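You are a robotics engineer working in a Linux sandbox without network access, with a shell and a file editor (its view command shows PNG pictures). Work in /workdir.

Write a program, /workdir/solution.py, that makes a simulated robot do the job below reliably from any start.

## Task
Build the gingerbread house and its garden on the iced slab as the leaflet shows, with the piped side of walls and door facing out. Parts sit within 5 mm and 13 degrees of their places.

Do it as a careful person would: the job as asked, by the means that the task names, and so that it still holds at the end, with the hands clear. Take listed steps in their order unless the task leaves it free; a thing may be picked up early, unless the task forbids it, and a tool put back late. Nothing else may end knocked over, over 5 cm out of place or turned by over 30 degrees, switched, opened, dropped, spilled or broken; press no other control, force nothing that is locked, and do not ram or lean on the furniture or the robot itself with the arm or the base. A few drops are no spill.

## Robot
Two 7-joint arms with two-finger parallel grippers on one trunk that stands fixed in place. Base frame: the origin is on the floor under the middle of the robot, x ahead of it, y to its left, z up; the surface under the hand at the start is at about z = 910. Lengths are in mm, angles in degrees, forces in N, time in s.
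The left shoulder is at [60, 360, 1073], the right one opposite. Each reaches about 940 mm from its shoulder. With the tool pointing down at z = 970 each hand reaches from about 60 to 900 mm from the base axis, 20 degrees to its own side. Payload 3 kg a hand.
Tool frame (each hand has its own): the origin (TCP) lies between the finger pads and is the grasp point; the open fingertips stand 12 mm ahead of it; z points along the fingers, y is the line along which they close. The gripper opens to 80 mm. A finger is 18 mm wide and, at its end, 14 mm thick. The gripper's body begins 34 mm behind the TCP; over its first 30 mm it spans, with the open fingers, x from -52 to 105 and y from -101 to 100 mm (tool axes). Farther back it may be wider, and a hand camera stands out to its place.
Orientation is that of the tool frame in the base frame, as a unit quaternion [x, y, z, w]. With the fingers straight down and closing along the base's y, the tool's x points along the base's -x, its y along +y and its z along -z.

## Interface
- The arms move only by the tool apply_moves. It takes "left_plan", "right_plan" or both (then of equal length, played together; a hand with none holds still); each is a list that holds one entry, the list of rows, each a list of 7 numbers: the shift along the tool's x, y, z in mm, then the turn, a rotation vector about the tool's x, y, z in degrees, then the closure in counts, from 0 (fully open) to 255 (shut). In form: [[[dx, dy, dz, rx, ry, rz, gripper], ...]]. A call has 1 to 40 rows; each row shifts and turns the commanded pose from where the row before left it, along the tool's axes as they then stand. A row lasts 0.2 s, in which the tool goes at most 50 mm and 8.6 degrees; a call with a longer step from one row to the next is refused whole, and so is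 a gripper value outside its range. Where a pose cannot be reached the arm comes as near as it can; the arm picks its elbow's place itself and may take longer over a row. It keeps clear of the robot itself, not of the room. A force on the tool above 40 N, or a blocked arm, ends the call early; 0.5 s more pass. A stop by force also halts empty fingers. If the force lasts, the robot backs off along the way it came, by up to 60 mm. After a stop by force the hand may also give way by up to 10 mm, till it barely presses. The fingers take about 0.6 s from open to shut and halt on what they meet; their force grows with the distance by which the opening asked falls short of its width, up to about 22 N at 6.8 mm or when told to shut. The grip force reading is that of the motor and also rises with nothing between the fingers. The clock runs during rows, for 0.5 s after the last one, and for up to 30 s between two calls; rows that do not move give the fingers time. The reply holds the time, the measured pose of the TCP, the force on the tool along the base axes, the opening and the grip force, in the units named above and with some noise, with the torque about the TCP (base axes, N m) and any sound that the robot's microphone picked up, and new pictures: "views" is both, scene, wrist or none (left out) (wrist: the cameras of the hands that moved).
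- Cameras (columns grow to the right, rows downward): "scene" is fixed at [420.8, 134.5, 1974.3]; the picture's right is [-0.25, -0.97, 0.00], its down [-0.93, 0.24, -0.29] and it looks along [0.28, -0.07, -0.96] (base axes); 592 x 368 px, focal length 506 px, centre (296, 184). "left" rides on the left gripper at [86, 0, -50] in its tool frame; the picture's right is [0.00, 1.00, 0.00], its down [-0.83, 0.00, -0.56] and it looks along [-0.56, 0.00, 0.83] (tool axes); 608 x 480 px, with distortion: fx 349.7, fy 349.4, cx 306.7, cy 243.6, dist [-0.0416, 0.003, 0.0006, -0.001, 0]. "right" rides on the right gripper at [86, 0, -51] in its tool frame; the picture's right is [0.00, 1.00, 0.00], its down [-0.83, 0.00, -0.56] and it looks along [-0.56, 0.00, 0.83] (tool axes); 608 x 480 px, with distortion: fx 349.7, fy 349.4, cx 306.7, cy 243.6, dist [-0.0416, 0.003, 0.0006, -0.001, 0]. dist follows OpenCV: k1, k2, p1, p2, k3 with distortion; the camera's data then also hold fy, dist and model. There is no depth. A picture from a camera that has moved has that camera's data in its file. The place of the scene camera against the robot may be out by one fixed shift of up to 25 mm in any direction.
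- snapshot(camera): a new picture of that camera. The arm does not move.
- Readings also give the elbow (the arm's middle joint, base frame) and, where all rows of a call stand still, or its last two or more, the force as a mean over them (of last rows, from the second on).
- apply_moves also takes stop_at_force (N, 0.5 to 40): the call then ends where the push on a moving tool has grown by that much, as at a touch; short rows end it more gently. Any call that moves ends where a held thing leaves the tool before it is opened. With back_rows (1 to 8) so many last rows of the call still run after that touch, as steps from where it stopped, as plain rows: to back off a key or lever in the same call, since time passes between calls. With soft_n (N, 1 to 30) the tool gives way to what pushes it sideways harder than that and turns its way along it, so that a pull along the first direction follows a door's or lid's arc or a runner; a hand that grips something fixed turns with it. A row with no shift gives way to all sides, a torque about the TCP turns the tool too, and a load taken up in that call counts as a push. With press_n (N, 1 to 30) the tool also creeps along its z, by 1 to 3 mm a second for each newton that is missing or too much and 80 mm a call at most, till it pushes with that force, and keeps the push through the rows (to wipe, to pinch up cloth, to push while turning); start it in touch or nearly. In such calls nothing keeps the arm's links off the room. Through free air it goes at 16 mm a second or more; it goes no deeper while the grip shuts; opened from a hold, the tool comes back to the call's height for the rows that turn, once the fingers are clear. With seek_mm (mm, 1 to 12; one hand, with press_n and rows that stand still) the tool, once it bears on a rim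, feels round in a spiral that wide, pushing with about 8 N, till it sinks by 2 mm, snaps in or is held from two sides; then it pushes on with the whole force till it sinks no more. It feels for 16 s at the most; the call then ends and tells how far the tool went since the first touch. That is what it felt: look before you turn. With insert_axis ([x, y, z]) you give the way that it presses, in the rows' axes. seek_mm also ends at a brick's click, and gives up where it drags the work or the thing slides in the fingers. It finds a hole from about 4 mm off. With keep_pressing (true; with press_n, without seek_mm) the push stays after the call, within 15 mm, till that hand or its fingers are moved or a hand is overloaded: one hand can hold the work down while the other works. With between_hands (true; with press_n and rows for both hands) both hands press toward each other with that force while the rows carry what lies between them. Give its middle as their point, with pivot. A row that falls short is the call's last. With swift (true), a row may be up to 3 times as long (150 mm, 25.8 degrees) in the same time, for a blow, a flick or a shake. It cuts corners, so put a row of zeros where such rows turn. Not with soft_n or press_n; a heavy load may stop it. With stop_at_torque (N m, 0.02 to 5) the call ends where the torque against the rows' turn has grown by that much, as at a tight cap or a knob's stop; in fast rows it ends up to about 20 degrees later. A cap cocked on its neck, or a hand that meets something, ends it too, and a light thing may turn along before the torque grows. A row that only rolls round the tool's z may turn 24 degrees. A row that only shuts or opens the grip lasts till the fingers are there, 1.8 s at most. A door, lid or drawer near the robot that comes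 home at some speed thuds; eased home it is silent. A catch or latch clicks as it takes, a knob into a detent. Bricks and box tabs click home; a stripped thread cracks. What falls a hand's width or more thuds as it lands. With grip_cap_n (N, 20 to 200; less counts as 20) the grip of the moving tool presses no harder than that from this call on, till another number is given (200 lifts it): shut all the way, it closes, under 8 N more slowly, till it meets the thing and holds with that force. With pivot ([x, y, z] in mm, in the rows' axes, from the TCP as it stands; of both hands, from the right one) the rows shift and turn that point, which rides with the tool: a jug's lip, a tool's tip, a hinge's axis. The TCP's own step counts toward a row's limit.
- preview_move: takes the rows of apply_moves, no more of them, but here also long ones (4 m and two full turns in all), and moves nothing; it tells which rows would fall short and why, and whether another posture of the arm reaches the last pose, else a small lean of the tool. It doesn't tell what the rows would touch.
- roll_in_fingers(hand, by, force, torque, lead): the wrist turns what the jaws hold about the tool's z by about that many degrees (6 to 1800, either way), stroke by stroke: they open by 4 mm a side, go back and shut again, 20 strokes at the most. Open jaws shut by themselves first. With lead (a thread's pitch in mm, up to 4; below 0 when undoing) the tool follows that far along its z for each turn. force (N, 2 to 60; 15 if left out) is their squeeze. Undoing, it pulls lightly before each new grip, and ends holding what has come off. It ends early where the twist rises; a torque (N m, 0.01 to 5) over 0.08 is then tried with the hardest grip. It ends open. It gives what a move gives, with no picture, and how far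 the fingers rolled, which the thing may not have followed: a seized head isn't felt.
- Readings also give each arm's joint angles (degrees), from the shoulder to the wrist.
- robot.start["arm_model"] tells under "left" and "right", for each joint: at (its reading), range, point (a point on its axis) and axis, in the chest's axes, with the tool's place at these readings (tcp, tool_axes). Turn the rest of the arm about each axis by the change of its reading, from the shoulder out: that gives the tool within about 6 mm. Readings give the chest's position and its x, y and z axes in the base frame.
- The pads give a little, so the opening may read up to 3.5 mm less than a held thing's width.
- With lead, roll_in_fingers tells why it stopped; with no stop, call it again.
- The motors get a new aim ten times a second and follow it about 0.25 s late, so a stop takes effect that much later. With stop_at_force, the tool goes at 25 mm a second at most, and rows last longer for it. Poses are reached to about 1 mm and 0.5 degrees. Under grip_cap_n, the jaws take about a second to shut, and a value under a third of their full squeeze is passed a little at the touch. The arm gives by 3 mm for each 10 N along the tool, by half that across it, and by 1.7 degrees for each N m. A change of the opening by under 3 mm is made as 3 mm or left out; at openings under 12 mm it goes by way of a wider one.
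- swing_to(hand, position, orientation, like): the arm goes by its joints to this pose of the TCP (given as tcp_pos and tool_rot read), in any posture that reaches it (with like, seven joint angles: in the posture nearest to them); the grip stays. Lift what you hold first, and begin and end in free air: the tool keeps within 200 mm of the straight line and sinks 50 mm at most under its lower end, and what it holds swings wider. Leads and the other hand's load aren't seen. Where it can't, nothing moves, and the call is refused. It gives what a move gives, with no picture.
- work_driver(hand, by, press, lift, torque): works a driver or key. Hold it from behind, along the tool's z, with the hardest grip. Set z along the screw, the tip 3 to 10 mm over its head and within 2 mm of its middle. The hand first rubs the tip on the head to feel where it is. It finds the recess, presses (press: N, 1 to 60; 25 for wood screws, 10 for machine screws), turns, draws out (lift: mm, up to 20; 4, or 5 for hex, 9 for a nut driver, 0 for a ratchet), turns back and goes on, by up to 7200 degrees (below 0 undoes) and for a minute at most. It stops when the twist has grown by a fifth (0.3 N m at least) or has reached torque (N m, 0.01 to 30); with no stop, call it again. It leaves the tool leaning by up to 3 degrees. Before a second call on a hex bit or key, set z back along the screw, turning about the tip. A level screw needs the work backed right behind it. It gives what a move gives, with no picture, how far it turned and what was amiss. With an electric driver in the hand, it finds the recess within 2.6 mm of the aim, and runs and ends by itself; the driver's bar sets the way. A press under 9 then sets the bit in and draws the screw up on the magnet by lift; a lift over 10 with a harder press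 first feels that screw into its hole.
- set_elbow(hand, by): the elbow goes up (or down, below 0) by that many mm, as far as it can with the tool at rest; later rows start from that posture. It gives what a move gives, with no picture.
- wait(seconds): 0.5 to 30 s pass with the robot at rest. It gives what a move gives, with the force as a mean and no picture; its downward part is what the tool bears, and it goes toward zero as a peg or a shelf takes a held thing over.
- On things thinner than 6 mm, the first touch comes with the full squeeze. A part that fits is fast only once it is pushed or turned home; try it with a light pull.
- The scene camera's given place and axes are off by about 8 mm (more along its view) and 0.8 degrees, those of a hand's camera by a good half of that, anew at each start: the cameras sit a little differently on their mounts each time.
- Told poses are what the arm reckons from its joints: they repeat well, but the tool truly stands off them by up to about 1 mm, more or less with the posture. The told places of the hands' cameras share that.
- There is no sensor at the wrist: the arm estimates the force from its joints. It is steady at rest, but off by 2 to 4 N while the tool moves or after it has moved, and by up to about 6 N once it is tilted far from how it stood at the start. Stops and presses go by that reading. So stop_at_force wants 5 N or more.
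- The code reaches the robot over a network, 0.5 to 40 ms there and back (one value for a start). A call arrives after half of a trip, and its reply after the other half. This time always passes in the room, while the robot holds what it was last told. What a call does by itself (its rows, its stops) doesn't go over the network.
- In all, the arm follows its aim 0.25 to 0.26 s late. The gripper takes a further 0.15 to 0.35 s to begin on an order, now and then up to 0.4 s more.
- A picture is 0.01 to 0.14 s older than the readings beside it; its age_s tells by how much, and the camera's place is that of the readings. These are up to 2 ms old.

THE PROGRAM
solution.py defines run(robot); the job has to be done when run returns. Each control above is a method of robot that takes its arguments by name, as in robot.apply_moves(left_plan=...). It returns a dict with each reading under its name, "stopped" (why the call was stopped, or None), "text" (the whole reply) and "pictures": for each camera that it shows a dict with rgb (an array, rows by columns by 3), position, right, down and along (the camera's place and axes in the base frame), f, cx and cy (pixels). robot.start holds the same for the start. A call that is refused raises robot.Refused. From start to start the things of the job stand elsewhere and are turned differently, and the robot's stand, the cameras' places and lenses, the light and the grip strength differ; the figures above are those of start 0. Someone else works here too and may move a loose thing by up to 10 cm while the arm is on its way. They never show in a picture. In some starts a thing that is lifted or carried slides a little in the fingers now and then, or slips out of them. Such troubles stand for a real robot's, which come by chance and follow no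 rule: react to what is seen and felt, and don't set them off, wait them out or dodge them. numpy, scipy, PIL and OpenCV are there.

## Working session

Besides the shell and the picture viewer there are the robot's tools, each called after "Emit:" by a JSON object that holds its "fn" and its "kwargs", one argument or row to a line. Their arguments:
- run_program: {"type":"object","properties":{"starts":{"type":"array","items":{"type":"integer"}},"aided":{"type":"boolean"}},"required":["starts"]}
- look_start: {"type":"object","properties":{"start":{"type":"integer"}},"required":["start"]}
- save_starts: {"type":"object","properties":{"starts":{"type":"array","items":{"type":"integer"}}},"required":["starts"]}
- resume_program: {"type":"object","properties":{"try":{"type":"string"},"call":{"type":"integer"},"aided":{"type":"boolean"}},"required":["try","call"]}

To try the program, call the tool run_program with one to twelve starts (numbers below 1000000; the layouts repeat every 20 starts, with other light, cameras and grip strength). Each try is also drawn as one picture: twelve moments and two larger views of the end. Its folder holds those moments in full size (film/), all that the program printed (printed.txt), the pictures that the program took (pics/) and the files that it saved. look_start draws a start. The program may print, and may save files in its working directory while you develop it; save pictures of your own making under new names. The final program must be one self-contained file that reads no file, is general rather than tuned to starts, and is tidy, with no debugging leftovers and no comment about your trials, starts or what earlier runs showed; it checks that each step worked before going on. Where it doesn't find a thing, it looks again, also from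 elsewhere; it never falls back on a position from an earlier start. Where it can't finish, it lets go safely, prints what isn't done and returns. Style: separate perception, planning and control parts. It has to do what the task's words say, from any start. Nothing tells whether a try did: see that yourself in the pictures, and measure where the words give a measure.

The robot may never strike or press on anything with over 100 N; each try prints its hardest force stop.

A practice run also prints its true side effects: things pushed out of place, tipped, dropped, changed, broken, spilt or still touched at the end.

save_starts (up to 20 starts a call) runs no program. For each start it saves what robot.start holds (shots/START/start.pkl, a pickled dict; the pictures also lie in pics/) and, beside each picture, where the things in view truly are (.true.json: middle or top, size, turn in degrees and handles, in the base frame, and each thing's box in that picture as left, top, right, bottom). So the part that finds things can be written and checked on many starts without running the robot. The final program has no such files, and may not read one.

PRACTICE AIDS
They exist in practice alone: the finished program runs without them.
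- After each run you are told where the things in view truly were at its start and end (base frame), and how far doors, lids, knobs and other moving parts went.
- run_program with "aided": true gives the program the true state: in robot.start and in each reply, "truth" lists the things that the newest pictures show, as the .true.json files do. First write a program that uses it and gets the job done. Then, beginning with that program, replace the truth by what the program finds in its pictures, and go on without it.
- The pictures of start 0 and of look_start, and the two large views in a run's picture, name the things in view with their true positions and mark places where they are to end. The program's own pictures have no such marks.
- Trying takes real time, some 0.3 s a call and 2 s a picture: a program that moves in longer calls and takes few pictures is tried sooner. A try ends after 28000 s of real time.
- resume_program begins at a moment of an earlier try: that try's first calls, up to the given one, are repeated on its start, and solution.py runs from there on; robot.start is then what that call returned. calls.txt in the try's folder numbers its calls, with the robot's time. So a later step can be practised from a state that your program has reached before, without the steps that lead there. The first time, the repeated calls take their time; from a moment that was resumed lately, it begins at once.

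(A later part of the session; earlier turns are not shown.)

```bash
cd /workdir && ls && wc -l src/*.py && cat w/build.sh && cat w/dbg.py && ls runs | tail -20
```

```text
log.txt
moves.txt
pics
runs
shots
solution.py
src
src_ctx3
src_ctx4
start0
w
   222 src/a_geometry.py
   270 src/b_kit.py
   346 src/c_vision.py
   443 src/d_planning.py
   203 src/e_control.py
   292 src/f_finding.py
   366 src/g_job.py
  2142 total
#!/bin/bash
cd /workdir
cat src/[a-y]_*.py > solution.py
for x in "$@"; do cat w/$x.py >> solution.py; done
python -c "import ast;ast.parse(open('solution.py').read())" && wc -l solution.py


# ---- debugging aids
import pickle as _pk, time as _time, traceback as _tb
np.set_printoptions(precision=2, suppress=True, linewidth=200)
_N = dict(call=0, shot=0, truth={}, part=None)
_F = open('log.txt', 'w')
def _log(*a): _F.write(' '.join([f"[{_N['call']} {_time.process_time():.0f}s]", *map(str, a)]) + '\n'); _F.flush()
_print = print
_P = []
class _Stop(Exception): pass
LIMIT, RESUME, DROPS, UNTIL, SKIP, TRIES = 9, None, {}, None, (), 4
def print(*a):
    _log('PRINT', *a); _P.append(a[0])
    if len(_P) > LIMIT: raise _Stop()
class _Spy:
    def __init__(s, r): s.r = r; s.start = r.start; s.Refused = r.Refused; s.last = r.start
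    def __getattr__(s, n):
        def f(**k):
            _N['call'] += 1
            rep = getattr(s.r, n)(**k)
            if rep.get('truth'): _N['truth'] = rep['truth']
            if n != 'snapshot':
                s.last = rep
                t = [l[:260] for l in rep.get('text', '').split('\n') if l and not l.startswith(('left_', 'right_', 'chest', 't:', 'left joints allow', 'right joints allow', 'stops so far', 'truth'))]
                if t: _log('   TEXT', t)
            return rep
        return f
_rig_init = Rig.__init__
def _ri(s, robot, world): _rig_init(s, _Spy(robot), world); _N['rig'] = s
Rig.__init__ = _ri
_shot = Rig.shot
def _sh(s, arm, picture=None):
    picture = picture or s.robot.snapshot(camera=arm.side)["pictures"][arm.side]
    shot = _shot(s, arm, picture); _N['shot'] += 1; shot.n = _N['shot']
    w = s.world
    _pk.dump(dict(jpg=cv2.imencode('.jpg', np.asarray(picture['rgb']), [cv2.IMWRITE_JPEG_QUALITY, 97, cv2.IMWRITE_JPEG_SAMPLING_FACTOR, cv2.IMWRITE_JPEG_SAMPLING_FACTOR_444])[1],
        picture={k: v for k, v in picture.items() if k != 'rgb'}, side=arm.side, call=_N['call'], truth=_N['truth'],
        hands=[(a.gap, a.pose) for a in s.arms], mounts=[(a.camera.mount.value, a.camera.gains) for a in s.arms],
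        world={t.name: (t.pose, t.carrier.name if t.carrier else None) for t in w.scene() + [w.backdrop] if t.known}), open(f's{shot.n:03d}.pkl', 'wb'))
    return shot
Rig.shot = _sh
_fit = fit
def fit(unknowns, shots, scene, *a, **k):
    r = _fit(unknowns, shots, scene, *a, **k)
    if not _N.get('quiet'): _log('  fit', [getattr(s, 'n', 0) for s in shots], *[f'{u.thing.name} ' + '+'.join(f'{sum(m.matched for m in u.matches if m.shot is s)}/{sum(m.expected for m in u.matches if m.shot is s)}' for s in shots) + f' d{u.offset.value}' for u in unknowns])
    else: _N['quiet'].append(f'{unknowns[0].matched}/{unknowns[0].expected}')
    return r
def _true(part):
    T = _N['truth']; T = T.get('things', []) if isinstance(T, dict) else T
    T = [t for t in T if 'centre' in t and part.name.split()[-1] in t['name']]
    if not T or not part.known: return ''
    t = min(T, key=lambda t: np.linalg.norm(t['centre'] - part.middle))
    return f"belief-truth {part.middle - t['centre']} size {t.get('size')}"
def _wrap(cls, name, after=None, before=None):
    f = getattr(cls, name)
    def g(s, *a, **k):
        if before: before(s, *a, **k)
        r = f(s, *a, **k)
        if after: after(s, r, *a, **k)
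        return r
    setattr(cls, name, g)
def _q(s, r, part, shots, guesses):
    q = _N.pop('quiet'); _log('  recognise', [x.n for x in shots], part.name, f'{r:.2f}', *q[1:], part.middle, 'x', part.pose[:3, 0], 'z', part.pose[:3, 2], _true(part))
_wrap(Finder, 'recognise', _q, lambda s, *a: _N.__setitem__('quiet', ['']))
_wrap(Carry, 'measure', lambda s, r, *a: _log('  measured', untwist(inverse(s.world.slab.pose @ s.goal) @ s.part.pose) if hasattr(s, 'goal') else '', 'in hand', untwist(s.part.local @ s.grip.pose), _true(s.part)))
_wrap(Finder, 'in_place', lambda s, r, part, shots: _log('  IN PLACE', part.name, r, np.array(misfit(part, s.world.slab.pose @ part.seat)), apply(part.local, part.shape.middle) - apply(part.seat, part.shape.middle), _true(part)))
_wrap(Arm, 'feel_way', lambda s, r, *a, **k: _log('  feel', s.side, f'short {r:.1f}', s.force))
_wrap(Arm, 'play', lambda s, r, poses, **k: _M.write(f"{_N['call']} {s.side} {len(poses)} {untwist(inverse(poses[-1]) @ s.pose) if poses else None} {s.pose[:3, 3]} {s.force} {s.gap} {s.rig.robot.last[s.side + '_finger_force']} {s.joints.round().astype(int)} {str(r)[:30] if r else ''}\n"))
_M = open('moves.txt', 'w', buffering=1)
_wrap(Arm, 'press', lambda s, r, *a, **k: _log('  press', s.side, s.force, s.pose[:3, 3]))
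_wrap(Arm, 'set_opening', lambda s, r, gap: gap != 80 and _log('  opening', s.side, gap, s.gap, s.rig.robot.last[s.side + '_finger_force']))
_wrap(Builder, 'plan', lambda s, t, part, target: _log('  plan', part.name, *([f'| {h.arm.side} g{h.grip.cost:.1f} c{h.cost:.1f} gap{h.gap} at{h.grip.pose[:3, 3]} z{h.tool[:3, 2]}' for h in t] if t else ['NONE'])))
_wrap(Arm, 'holds', lambda s, r, *a: (not r or s.squeeze < 5) and _log('  holds', s.side, r, a, s.gap, s.squeeze))
_wrap(Slider, 'relocate', lambda s, r, move: _log('  slid', s.tray.name, move, s.moved, heading(s.tray.pose[:3, 0])))
_persist = persist
def _things(w): return [w.slab, w.rack, w.board, w.backdrop, *w.parts]
def _save(what):
    b = _N['builder']; _N['step'] = _N.get('step', 0) + 1
    _pk.dump(dict(what=what, call=_N['call'], shot=_N['shot'], world={t.name: (t.local, t.carrier.name if t.carrier else None) for t in _things(b.world)},
        arms=[(a.camera.mount.value, a.camera.gains, a.closure) for a in b.rig.arms], moved=b.slab.moved, mishap=b.mishap,
        start={k: b.rig.robot.start[k] for k in ('arm_model', 'chest position')}), open(f"st{_N['call']:04d}.pkl", 'wb'))
def persist(what, attempts, step, *a):
    if attempts < 6: return _persist(what, attempts, step, *a)
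    if UNTIL and UNTIL in what: raise _Stop()
    if any(k in what for k in SKIP): return True
    def logged(*a): _log('=====', what); _save(what); step(*a)
    if not _persist(what, TRIES, logged, *a): print('FAILED', what); _N['builder'].mishap = False
    return True
_binit, _steps = Builder.__init__, Builder.steps
def _bi(s, robot):
    _N['builder'] = s
    if not RESUME: return _binit(s, robot)
    d = _N['resumed'] = _pk.load(open('/workdir/runs/' + RESUME, 'rb'))
    for k, v in d['start'].items(): robot.start.setdefault(k, v)
    _binit(s, robot); _N['call'], _N['shot'] = d['call'], d['shot']; names = {t.name: t for t in _things(s.world)}
    for n, (p, c) in d['world'].items(): names[n].local, names[n].carrier = p, names.get(c)
    for a, (m, g, c) in zip(s.rig.arms, d['arms']): a.camera.mount.value, a.camera.gains, a.closure = m, g, c
    s.slab.moved, s.mishap, s.rig.lowest = d['moved'], d['mishap'], TABLE + 50
def _st(s):
    steps = _steps(s)
    return steps[[x[0] for x in steps].index(_N['resumed']['what']):] if RESUME else steps
Builder.__init__, Builder.steps = _bi, _st
_travel = Rig.travel
def _tr(s, arm, target):
    load = s.world.load(arm.hand)
    if load and load[0].name in DROPS:
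        path = s.path_to(arm, target); far = np.linalg.norm((path - path[0])[:, :2, 3], axis=1)
        s.make_way(arm, path); arm.follow(path[:max(3, np.searchsorted(far, min(DROPS.pop(load[0].name), far[-1])))], 24)
        _log('  DROP at', load[0].middle); arm.set_opening(80)
        raise Setback('forced drop')
    _travel(s, arm, target)
Rig.travel = _tr
_run = run
def run(robot):
    try: _run(robot)
    except _Stop: pass
    except Exception: _log(_tb.format_exc()); _print(_tb.format_exc()[-600:])
    _print(len(_P), 'prints;', *[p for p in _P if p.startswith('FAILED')], _P[-1:])
    _log('END', _N['rig'].robot.last.get('t'))
009_start0
010_start60
010_start61
010_start62
010_start66
010_start73
010_start75
011_start60
011_start61
012_start60
012_start61
013_start61
014_start60
014_start61
014_start66
015_start60
015_start85
015_start87
016_start101
016_start106
```

```bash
cd /workdir && cat src/a_geometry.py src/b_kit.py
```

```text
"""Builds the gingerbread house and its garden on the iced slab, in the leaflet's order.

Both hand cameras are first calibrated on the slab's pattern of slots. The slab is drawn within
easy reach of both arms, every part is found, carried over its place, measured there by both
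cameras, set in and checked, and at the end the slab is pushed back to where it stood.

Lengths are in mm, angles in degrees, and a pose is a 4 x 4 matrix in the base frame.
"""
import contextlib
import functools
import itertools
from dataclasses import dataclass

import cv2
import numpy as np
from scipy.spatial import ConvexHull
from scipy.spatial.transform import Rotation

# --------------------------------------------------------------------------------------------
# Geometry
# --------------------------------------------------------------------------------------------

UP = np.array([0.0, 0.0, 1.0])
inverse = np.linalg.inv


def shift(x=0.0, y=0.0, z=0.0):
    pose = np.eye(4)
    pose[:3, 3] = x, y, z
    return pose


def twist(step):
    """The pose for a shift followed by a rotation vector, given as six numbers."""
    pose = shift(*step[:3])
    pose[:3, :3] = cv2.Rodrigues(np.radians(step[3:]))[0]
    return pose


def untwist(pose):
    return np.r_[pose[:3, 3], Rotation.from_matrix(pose[:3, :3]).as_rotvec(degrees=True)]


def turn(x=0.0, y=0.0, z=0.0):
    return twist([0.0, 0.0, 0.0, x, y, z])


def apply(pose, points):
    """Points moved by a pose, or by each pose of a stack."""
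    origin = pose[:3, 3] if pose.ndim == 2 else pose[:, None, :3, 3]
    return np.asarray(points, float) @ np.swapaxes(pose[..., :3, :3], -1, -2) + origin


def placed_at(point, pose):
    """The orientation of a pose at another point."""
    moved = pose.copy()
    moved[:3, 3] = point
    return moved


def about(point, pose):
    """A turn carried out about a point."""
    return shift(*point) @ pose @ shift(*-np.asarray(point))


def dot(a, b):
    return (a * b).sum(-1, keepdims=True)


def unit(vector):
    return vector / np.maximum(np.linalg.norm(vector, axis=-1, keepdims=True), 1e-9)


def angle_between(a, b):
    return np.degrees(np.arccos(np.clip(dot(unit(a), unit(b))[..., 0], -1, 1)))


def heading(vector):
    return np.degrees(np.arctan2(vector[1], vector[0]))


def aligning(a, b):
    """The least turn that takes the direction a to b."""
    return turn(*(unit(np.cross(a, b)) * angle_between(a, b)))


def spread_turns(count):
    """Orientations spread evenly over all that there are."""
    steps = np.arange(count) + 0.5
    radii = np.sqrt([steps / count, 1 - steps / count])
    angles = 2 * np.pi * steps / [[np.sqrt(2)], [1.533751168755]]
    poses = np.tile(np.eye(4), (count, 1, 1))
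    poses[:, :3, :3] = Rotation.from_quat(np.c_[(radii * np.sin(angles)).T, (radii * np.cos(angles)).T]).as_matrix()
    return poses


ANY_TURNS = spread_turns(1500)


def box(x, y, z):
    return np.array(list(itertools.product(x, y, z)), float)


def plate(outline, thickness=7.0):
    """A convex outline in (y, z), thickened along x."""
    return np.array([(x, y, z) for x in (-thickness / 2, thickness / 2) for y, z in outline], float)


def lathe(profile, sides=16):
    """A convex profile in (radius, z), turned about z."""
    angles = np.arange(sides) * 2 * np.pi / sides
    return np.array([(r * np.cos(a), r * np.sin(a), z) for r, z in profile for a in angles])


def mirrored(pieces):
    """Coloured pieces together with their mirror images in y."""
    return pieces + [(colour, corners * [1, -1, 1]) for colour, corners in pieces]


class Shape:
    """A rigid shape made of convex pieces, each given as (colour, corner points).

    Its edges may be rounded by a bevel. Piping and stripes only count for its looks.
    """

    def __init__(self, pieces, bevel=0.0):
        self.pieces, self.bevel = pieces, bevel
        self.colours = np.array([colour for colour, _ in pieces])
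        self.hulls = [ConvexHull(corners) for _, corners in pieces]
        planes = [np.unique(hull.equations.round(5), axis=0) for hull in self.hulls]
        self.planes = np.array([np.resize(p, (max(map(len, planes)), 4)) for p in planes])
        self.solid = ~np.isin(self.colours, ("piping", "stripe"))
        self.piece_middles = np.array([corners.mean(0) for _, corners in pieces])
        self.piece_radii = np.array([np.linalg.norm(c - c.mean(0), axis=1).max() for _, c in pieces])
        self.corners = np.vstack([corners for _, corners in itertools.compress(pieces, self.solid)])
        self.middle = (self.corners.min(0) + self.corners.max(0)) / 2
        self.radius = np.linalg.norm(self.corners - self.middle, axis=1).max()

    def distance(self, points):
        """A lower bound of each point's distance from the shape, negative inside it."""
        planes = self.planes[self.solid]
        heights = points @ planes[..., :3].reshape(-1, 3).T + planes[..., 3].ravel()
        return heights.reshape(len(points), *planes.shape[:2]).max(2).min(1)

    def edges(self):
        """Points along the exposed edges, their directions, both faces' normals and their colours."""
        rows = []
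        for colour, hull in zip(self.colours, self.hulls):
            for face, others in enumerate(hull.neighbors):
                for corner, other in enumerate(others):
                    normals = hull.equations[[face, other], :3]
                    if other < face or normals[0] @ normals[1] > 0.9999:
                        continue
                    a, b = hull.points[np.delete(hull.simplices[face], corner)]
                    count = round(np.linalg.norm(b - a) / 2.5)
                    rows += [(a + (b - a) * (k + 0.5) / count, unit(b - a), normals, colour) for k in range(count)]
        columns = [np.array(column) for column in zip(*rows)]
        exposed = self.distance(columns[0]) > -0.01
        return [column[exposed] for column in columns]

    def cloud(self):
        """Points that cover the surface, for clearance checks."""
        spacing = 3.0 if self.radius < 100 else 7.0
        points = []
        for hull in itertools.compress(self.hulls, self.solid):
            for a, b, c in hull.points[hull.simplices]:
                count = int(max(np.linalg.norm([b - a, c - a, c - b], axis=1)) / spacing) + 1
                u, v = np.triu_indices(count + 1)
                points.append(a + (u[:, None] * (b - a) + (count - v)[:, None] * (c - a)) / count)
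        points = np.vstack(points)
        points = points[np.unique(np.round(points / spacing), axis=0, return_index=True)[1]]
        return np.vstack([self.corners, points[self.distance(points) > -0.5]])

    def hit(self, origin, rays):
        """Where unit rays from one origin first enter the shape: distance and piece."""
        towards = self.piece_middles - origin
        along = rays @ towards.T
        ray, piece = np.nonzero((towards ** 2).sum(1) - along ** 2 < self.piece_radii ** 2)
        planes = self.planes[piece]
        slope = np.einsum("nmk,nk->nm", planes[..., :3], rays[ray]) + 1e-12
        cross = -(planes[..., :3] @ origin + planes[..., 3]) / slope
        enter = np.where(slope < 0, cross, -np.inf).max(1)
        met = (enter > 25) & (enter < np.where(slope > 0, cross, np.inf).min(1))
        depth = np.full(along.shape, np.inf)
        depth[ray[met], piece[met]] = enter[met]
        return depth.min(1), depth.argmin(1)


class Thing:
    """A shape at its believed pose, known by some of its colours. It moves with its carrier."""

    def __init__(self, name, shape, colours=(), pose=None):
        self.name, self.shape, self.colours = name, shape, colours
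        self.carrier, self.local = None, pose

    @property
    def pose(self):
        return self.local if self.carrier is None else self.carrier.pose @ self.local

    @pose.setter
    def pose(self, pose):
        self.local = pose if self.carrier is None else inverse(self.carrier.pose) @ pose

    @property
    def middle(self):
        return apply(self.pose, self.shape.middle)

    @property
    def known(self):
        return self.local is not None

    def put_on(self, carrier):
        pose = self.pose
        self.carrier = carrier
        self.pose = pose

    def forget(self):
        self.carrier = self.local = None


# --------------------------------------------------------------------------------------------
# The kit. A flat part's frame lies in the middle of its foot, with the piped face towards -x.
# The slab's frame lies on the icing, in the middle of the house.
# --------------------------------------------------------------------------------------------

TABLE = 910.0
SLAB_HEIGHT = 18.0
SLOT_DEPTH = 8.0
FINGERTIP = 12.0
ACROSS, UPRIGHT = (0, 1, 0), (0, 0, 1)


def slot(x, y, size_x, size_y):
    return "dark", box((x - size_x / 2, x + size_x / 2), (y - size_y / 2, y + size_y / 2), (-1, 0))


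def spot(x, y, radius):
    return "dark", lathe([(radius, -1), (radius, 0)], 16 if radius > 8 else 12) + [x, y, 0]


def square(half_width, heights):
    return box((-half_width, half_width), (-half_width, half_width), heights)


def window(y, z):
    return "piping", box((-4.1, -3), y, z)


def bead(colour, start, end, width=2.2):
    """A line piped on the face between two points in (y, z)."""
    aside = unit(np.subtract(end, start))[::-1] * [width / 2, -width / 2]
    return colour, plate([start - aside, start + aside, end + aside, end - aside], 1.0) - [3.6, 0, 0]


def on_both_faces(pieces):
    return pieces + [(colour, corners * [-1, 1, 1]) for colour, corners in pieces]


def arch(radius, steps):
    return [(radius * np.cos(a), 34 + radius * np.sin(a)) for a in np.linspace(0, np.pi, steps + 1)]


def tree(colour, top, joint):
    """A tree biscuit: two halves with a slit between them, joined between two heights."""
    tiers = [[(15.9, 0), (15.9, 10.8)], [(15.9, 10.8), (29.3, 12.2), (29.1, 13.7), (17.1, 34.3)],
             [(17.1, 34.3), (23.3, 35), (22.9, 36.5), (12.1, 55)], [(12.1, 55), (16.3, 55.7), (16.1, 57.2), top]]
    halves = [(colour, plate(tier + [(4.25, tier[0][1]), (4.25, tier[-1][1])])) for tier in tiers]
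    dashes = [bead("stripe", *ends) for ends in (((7, 20.3), (23, 17.3)), ((7, 41.3), (18.3, 38.7)), ((6.8, 61.3), (12, 58.7)))]
    return Shape(mirrored(halves + on_both_faces(dashes)) + [(colour, box((-3.5, 3.5), (-4.3, 4.3), joint))], 0.8)


def scallops(cusps, bulge):
    """A row of piped scallops along the top of a roof panel."""
    line = [(cusps + rise, x + along) for x in range(-52, 52, 13) for along, rise in ((0, 0), (4.2, bulge), (8.8, bulge))]
    beads = [bead("piping", *ends, 1.8) for ends in itertools.pairwise([*line, (cusps, 52)])]
    return [(colour, apply(shift(z=2.7) @ turn(y=90), corners)) for colour, corners in beads]


def banded(colour, radius, length, band_colour, bands, width):
    """A rod along z with coloured bands round it."""
    rings = [(band_colour, lathe([(radius + 0.1, z - width / 2), (radius + 0.1, z + width / 2)], 12)) for z in bands]
    return Shape([(colour, lathe([(radius, 0), (radius, length)], 12))] + rings)


SLAB = Shape(
    [("white", box((-164.5, 79.5), (-130, 130), (-SLAB_HEIGHT, -0.02))),
     *[("black", box(x, y, (-SLAB_HEIGHT, -2))) for x, y in (
         ((-166.5, -164), (-132, 132)), ((79, 81.5), (-132, 132)), ((-164, 79), (-132, -129)), ((-164, 79), (129, 132)))],
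     slot(42, 0, 8.5, 105.5), slot(-42, 0, 8.5, 105.5), slot(-53.5, 0, 8.5, 33.5), slot(10, -86, 23.5, 23.5),
     slot(-80, 94, 8.5, 33.5), slot(-80, 94, 33.5, 8.5)]
    + mirrored([slot(0, 46, 84, 8.5), slot(-149, 74, 8.5, 61.5), spot(-149, 26, 5.75)])
    + [spot(-97, y, 11.9) for y in (-40, -75, -110)]
    + [spot(-67 - 15 * k, 4 if k % 2 else -4, 5.95) for k in range(7)])
GABLE = Shape(mirrored([
    ("brown", plate([(0, 0), (52, 0), (52, 58.3), (7.2, 93), (0, 85.6)])),
    ("brown", plate([(52, 46.3), (63, 56.7), (59, 65.4), (57.6, 65.7), (52, 58.3)])),
    window((25.4, 43), (23.4, 45))]), 0.9)
STAR = box((-4,), range(-6, 7, 2), range(60, 73, 2))
SIDE_WALL = Shape([("brown", box((-3.5, 3.5), (-37.3, 37.3), (0, 56)))]
                  + mirrored([window((7.3, 27), (21.3, 43))]), 0.9)
DOOR = Shape([("brown", plate([(16, 0), (-16, 0)] + arch(16, 8)))]
             + [bead("piping", *ends) for ends in itertools.pairwise([(12.2, 9), *arch(12.2, 6), (-12.2, 9)])], 0.9)
FENCE = Shape([("brown", box((-3.5, 3.5), (-30, 30), (0, 30)))]
              + [("brown", plate([(y - 6, 30), (y + 6, 30), (y, 38)])) for y in range(-24, 25, 12)]
              + on_both_faces([bead("piping", (y, 10.5), (y, 32)) for y in range(-24, 25, 12)]
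                              + [bead("piping", (-27, 20), (27, 20))]), 0.5)
GREEN_TREE = tree("green", (8.3, 69), (0, 36.5))
WHITE_TREE = tree("white", (4.3, 78), (37.5, 78))
CHIMNEY = Shape([("brown", square(11, (0, 102))), ("white", square(11.2, (102, 111)))]
                + [("piping", square(11.5, (z - 0.6, z + 0.6))) for z in range(20, 93, 12)], 1.2)
ROOF = Shape([("brown", box((-55, 55), (-25, 25), (0, 6))), ("pink", lathe([(9, 5), (9, 22), (7, 24)]))]
             + mirrored(scallops(5.2, 3.8) + scallops(17.2, 3.8)), 0.8)
STICK = banded("white", 5, 62, "stripe", np.arange(6) * 10 + 6, 5)
WAFER = banded("wood", 6.5, 112, "chocolate", np.arange(9) * 12 + 8, 3.6)
GUMDROPS = {colour: Shape([(colour, lathe([(10, 0), (11, 1), (10.4, 15), (7.2, 22)]))])
            for colour in ("red", "green", "yellow")}

RACK = Shape([("wood", box((-256, 30), (-192, 73), (-12, 0))), ("wood", box((-252, 26), (-188, 69), (0, 8)))])
BOARD = Shape([("wood", box((-113, 177), (-44, 225), (-12, 0))), ("wood", box((-15, 15), (110, 203), (0, 14))),
               ("wood", box((48, 168), (-7, 7), (0, 4.5)))]
              + mirrored([("wood", box((x - 4, x + 4), (7, 12.5), (0, 14))) for x in (72, 144)]))
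BACKDROP = Shape([("white", np.vstack([box((110, 500), (-290, 290), (-SLAB_HEIGHT,)),
                                       box((270, 500), (-290, 290), (230,))]))])


@functools.lru_cache(maxsize=None)
def hand_shape(gap):
    """The gripper, its camera and the wrist in the tool frame, at a given opening."""
    y = gap / 2
    fingers = mirrored([
        ("hand", box((-9, 9), (y, y + 14), (-6, 12))),
        ("hand", np.vstack([box((-9, 9), (y, y + 14), (-6,)), box((-10.5, 10.5), (y + 8, y + 26), (-24, -36))]))])
    camera = [(x, y, z) for x, z in ((70, -70), (82, -87), (107, -70), (95, -52)) for y in (-19, 19)]
    return Shape(fingers + [("hand", corners) for corners in (
        np.vstack([box((-18, 18), (-98, 98), (-34,)), box((-23, 23), (-102, 102), (-45, -110))]),
        box((-52, -20), (-19, 19), (-46, -88)),
        np.array(camera, float),
        np.vstack([box((20,), (-7, 7), (-92, -104)), box((80,), (-7, 7), (-70, -82))]),
        lathe([(48, -100), (48, -260)], 8))])


@dataclass(frozen=True, eq=False)
class Grip:
    """A way to hold a part: the tool's pose in the part's frame."""
    pose: np.ndarray
    width: float
    cost: float


@dataclass(frozen=True, eq=False)
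class Kind:
    """What is known of a sort of part: its looks, its symmetries, how it is held and how it may lie.

    The fingers shut fully on a hard biscuit, but only to a given opening on what they would crush.
    """
    shape: Shape
    colours: tuple
    symmetries: np.ndarray
    grips: list
    rests: list
    opening: float = 0.0

    @property
    def round(self):
        return len(self.symmetries) > 12


def pinches(closing, width, points, tilts, backs=(0,), cost=0.0, towards=-UP):
    """Grips at points, coming from a direction tilted about the closing line, the TCP a little back."""
    grips = []
    for (rank, point), tilt, back, flip in itertools.product(enumerate(points), tilts, backs, (1, -1)):
        y, z = flip * np.asarray(closing, float), apply(turn(*np.multiply(closing, tilt)), towards)
        pose = shift(*(point - back * z))
        pose[:3, :3] = np.c_[np.cross(y, z), y, z]
        grips.append(Grip(pose, width, cost + 0.3 * rank + (tilt / 35) ** 2 + back / 5))
    return grips


def tip_towards(pose, direction):
    """The shift of a tool that brings the fingertips' foremost edge in a direction to where the TCP was."""
    return shift(-9 * np.sign(np.round(pose[:3, 0] @ direction, 3)), 0, -FINGERTIP)


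def spins(count):
    return np.array([turn(z=360 * k / count) for k in range(count)])


def rod_symmetries(length):
    return np.concatenate([spins(24), spins(24) @ about((0, 0, length / 2), turn(y=180))])


def by_faces(points):
    return pinches((1, 0, 0), 7, points, range(-45, 46, 15))


def by_edges(width, points):
    return pinches(ACROSS, width, points, (-15, 15, *range(-60, 61, 10)), cost=1.0)


def off_the_table(closing, width, points, face=(1, 0, 0)):
    """Grips by the edges for a flat part that lies on either face; the shallower ones stop just short of the table."""
    return [Grip(shift(*depth * towards) @ grip.pose @ tip_towards(grip.pose, towards), width, grip.cost)
            for towards, depth in itertools.product(np.multiply(face, [[1], [-1]]), (2.3, 6))
            for grip in pinches(closing, width, points, range(-45, 46, 15), cost=3.0, towards=towards)]


FLAT_RESTS = [turn(), turn(y=90), turn(y=-90)]
TREE_EDGES = [grip for width, height in ((58.5, 13), (46.5, 36), (32, 0.5)) for grip in off_the_table(ACROSS, width, [(0, 0, height)])]
GABLES = Kind(GABLE, ("brown", "piping"), spins(1),
              by_faces([(0, 0, 72), (0, 0, 78), (0, -20, 66), (0, 20, 66)])
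              + off_the_table(UPRIGHT, 66, [(0, -50, 33), (0, 50, 33)]), FLAT_RESTS)
SIDE_WALLS = Kind(SIDE_WALL, ("brown", "piping"), spins(1),
                  by_faces([(0, 0, 43), (0, 0, 48), (0, -14, 46), (0, 14, 46)]) + off_the_table(ACROSS, 74.6, [(0, 0, 10)])
                  + off_the_table(UPRIGHT, 56, [(0, -30, 28), (0, 30, 28)]), FLAT_RESTS)
DOORS = Kind(DOOR, ("brown", "piping"), spins(1),
             by_edges(32, [(x, 0, z) for x in (-2, -4, -6, -7.5) for z in (27, 31)])
             + off_the_table(ACROSS, 32, [(0, 0, 4), (0, 0, 24)]), FLAT_RESTS)
FENCES = Kind(FENCE, ("brown", "piping"), spins(2),
              by_faces([(0, 0, 27)]) + by_edges(60, [(0, 0, 24), (0, 0, 28)])
              + off_the_table(ACROSS, 60, [(0, 0, 4), (0, 0, 22)]) + off_the_table(UPRIGHT, 38, [(0, 18, 19)]), FLAT_RESTS[:2])
GREEN_TREES = Kind(GREEN_TREE, ("green", "stripe"), spins(2), by_faces([(0, 0, 54), (0, 0, 60)]) + TREE_EDGES, FLAT_RESTS[:2])
WHITE_TREES = Kind(WHITE_TREE, ("white", "stripe"), spins(2), by_faces([(0, 16, 54), (0, 16, 59), (0, 0, 68)]) + TREE_EDGES,
                   FLAT_RESTS[:2])
CHIMNEYS = Kind(CHIMNEY, ("brown", "piping"), spins(4),
                pinches(ACROSS, 22, [(0, 0, 92), (0, 0, 100)], range(0, 61, 15))
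                + pinches(ACROSS, 22, [(0, 0, 40), (0, 0, 15)], (-30, 0, 30), (3,), 2.0, (1, 0, 0)), [turn(), turn(y=90)])
ROOFS = Kind(ROOF, ("brown", "piping", "pink"), spins(2),
             [grip for spin in spins(12)[:6] for grip in
              pinches(spin[:3, 1], 18, [(0, 0, 17)], (0, -15, 15, -28, 28, -38, 38, -48, 48), backs=(4, 7, 9.5))]
             + off_the_table(ACROSS, 50, [(25, 0, 3.5), (42, 0, 3.5)], UP), [turn(), turn(y=180)])
STICKS = Kind(STICK, ("stripe",), rod_symmetries(62),
              pinches(ACROSS, 10, [(0, 0, 49), (0, 0, 55)], range(0, 61, 15))
              + pinches(ACROSS, 10, [(0, 0, 12)], (-30, 0, 30), (8.5,), 2.0, (1, 0, 0)), [turn(), turn(y=90)], 8.2)
WAFERS = Kind(WAFER, ("chocolate", "wood"), rod_symmetries(112),
              pinches(ACROSS, 13, [(0, 0, z) for z in (56, 44, 68, 32, 80)], range(0, 46, 15), backs=(7.5, 9),
                      towards=(1, 0, 0)), [turn(y=90)], 12.3)
GUMDROP_KINDS = {colour: Kind(shape, (colour,), spins(24),
                              pinches(ACROSS, 21, [(0, 0, 10), (0, 0, 13)], range(0, 81, 10), backs=(7, 9))
                              + pinches(ACROSS, 21, [(0, 0, 10)], (0, 20, 40, 60), (7, 9), towards=UP),
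                              [turn(), turn(y=90), turn(y=180)], 18.5) for colour, shape in GUMDROPS.items()}


class Part(Thing):
    """A part of the kit: where the kit holds it, where it belongs on the slab and how it gets there.

    On its way in it is lined up at each of the stages, given as offsets from its seat.
    """

    def __init__(self, name, kind, tray, home, seat, stages=((0, 0, SLOT_DEPTH + 3),)):
        super().__init__(name, kind.shape, kind.colours)
        self.kind, self.tray, self.home, self.opening = kind, tray, home, kind.opening
        self.seat, self.stages = shift(z=-SLOT_DEPTH) @ seat, np.array(stages, float)


class World:
    """Everything on the table, with the parts in the order of the leaflet's steps."""

    def __init__(self):
        self.slab = Thing("slab", SLAB, ("dark",))
        self.backdrop = Thing("leaflet", BACKDROP)
        self.rack = rack = Thing("rack", RACK, ("wood",))
        self.board = board = Thing("board", BOARD, ("wood",))
        between_gables, over_tree = ((0, 0, 70), (0, 0, 11)), ((0, 0, 73), (0, 0, 11))
        self.parts = [
            Part("plain gable", GABLES, rack, shift(), shift(42) @ turn(z=180)),
            Part("star gable", GABLES, rack, shift(-45), shift(-42)),
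            Part("left side wall", SIDE_WALLS, rack, shift(-90), shift(0, 46) @ turn(z=-90), between_gables),
            Part("right side wall", SIDE_WALLS, rack, shift(-135), shift(0, -46) @ turn(z=90), between_gables),
            Part("chimney", CHIMNEYS, board, shift(), shift(10, -86)),
            Part("door", DOORS, rack, shift(-150, -135), shift(-53.5), ((-45, 0, 25), (0, 0, 11))),
            Part("right roof panel", ROOFS, board, shift(108, 90, 10), shift(0, -32.2, 73.6) @ turn(x=37.6), ((0, 0, 14),)),
            Part("left roof panel", ROOFS, board, shift(108, 175, 10), shift(0, 32.2, 73.6) @ turn(x=-37.6), ((0, 0, 14),)),
            Part("wafer roll", WAFERS, board, None, shift(-56, 0, 94.8) @ turn(y=90), ((0, 0, 14),)),
            Part("green tree", GREEN_TREES, rack, shift(0, -135), shift(-80, 94)),
            Part("white tree", WHITE_TREES, rack, shift(-75, -135), shift(-80, 94) @ turn(z=90), over_tree),
            *[Part(f"{colour} gumdrop", GUMDROP_KINDS[colour], board, None, shift(-97, y))
              for colour, y in (("red", -40), ("green", -75), ("yellow", -110))],
            Part("right fence", FENCES, rack, shift(-225), shift(-149, -74)),
            Part("left fence", FENCES, rack, shift(-180), shift(-149, 74)),
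            Part("left stick", STICKS, board, shift(0, 180), shift(-149, 26)),
            Part("right stick", STICKS, board, shift(0, 130), shift(-149, -26))]

    def scene(self, *left_out):
        things = [self.slab, self.rack, self.board, *self.parts]
        return [thing for thing in things if thing.known and thing not in left_out]

    def load(self, carrier):
        return [part for part in self.parts if part.carrier is carrier]
```

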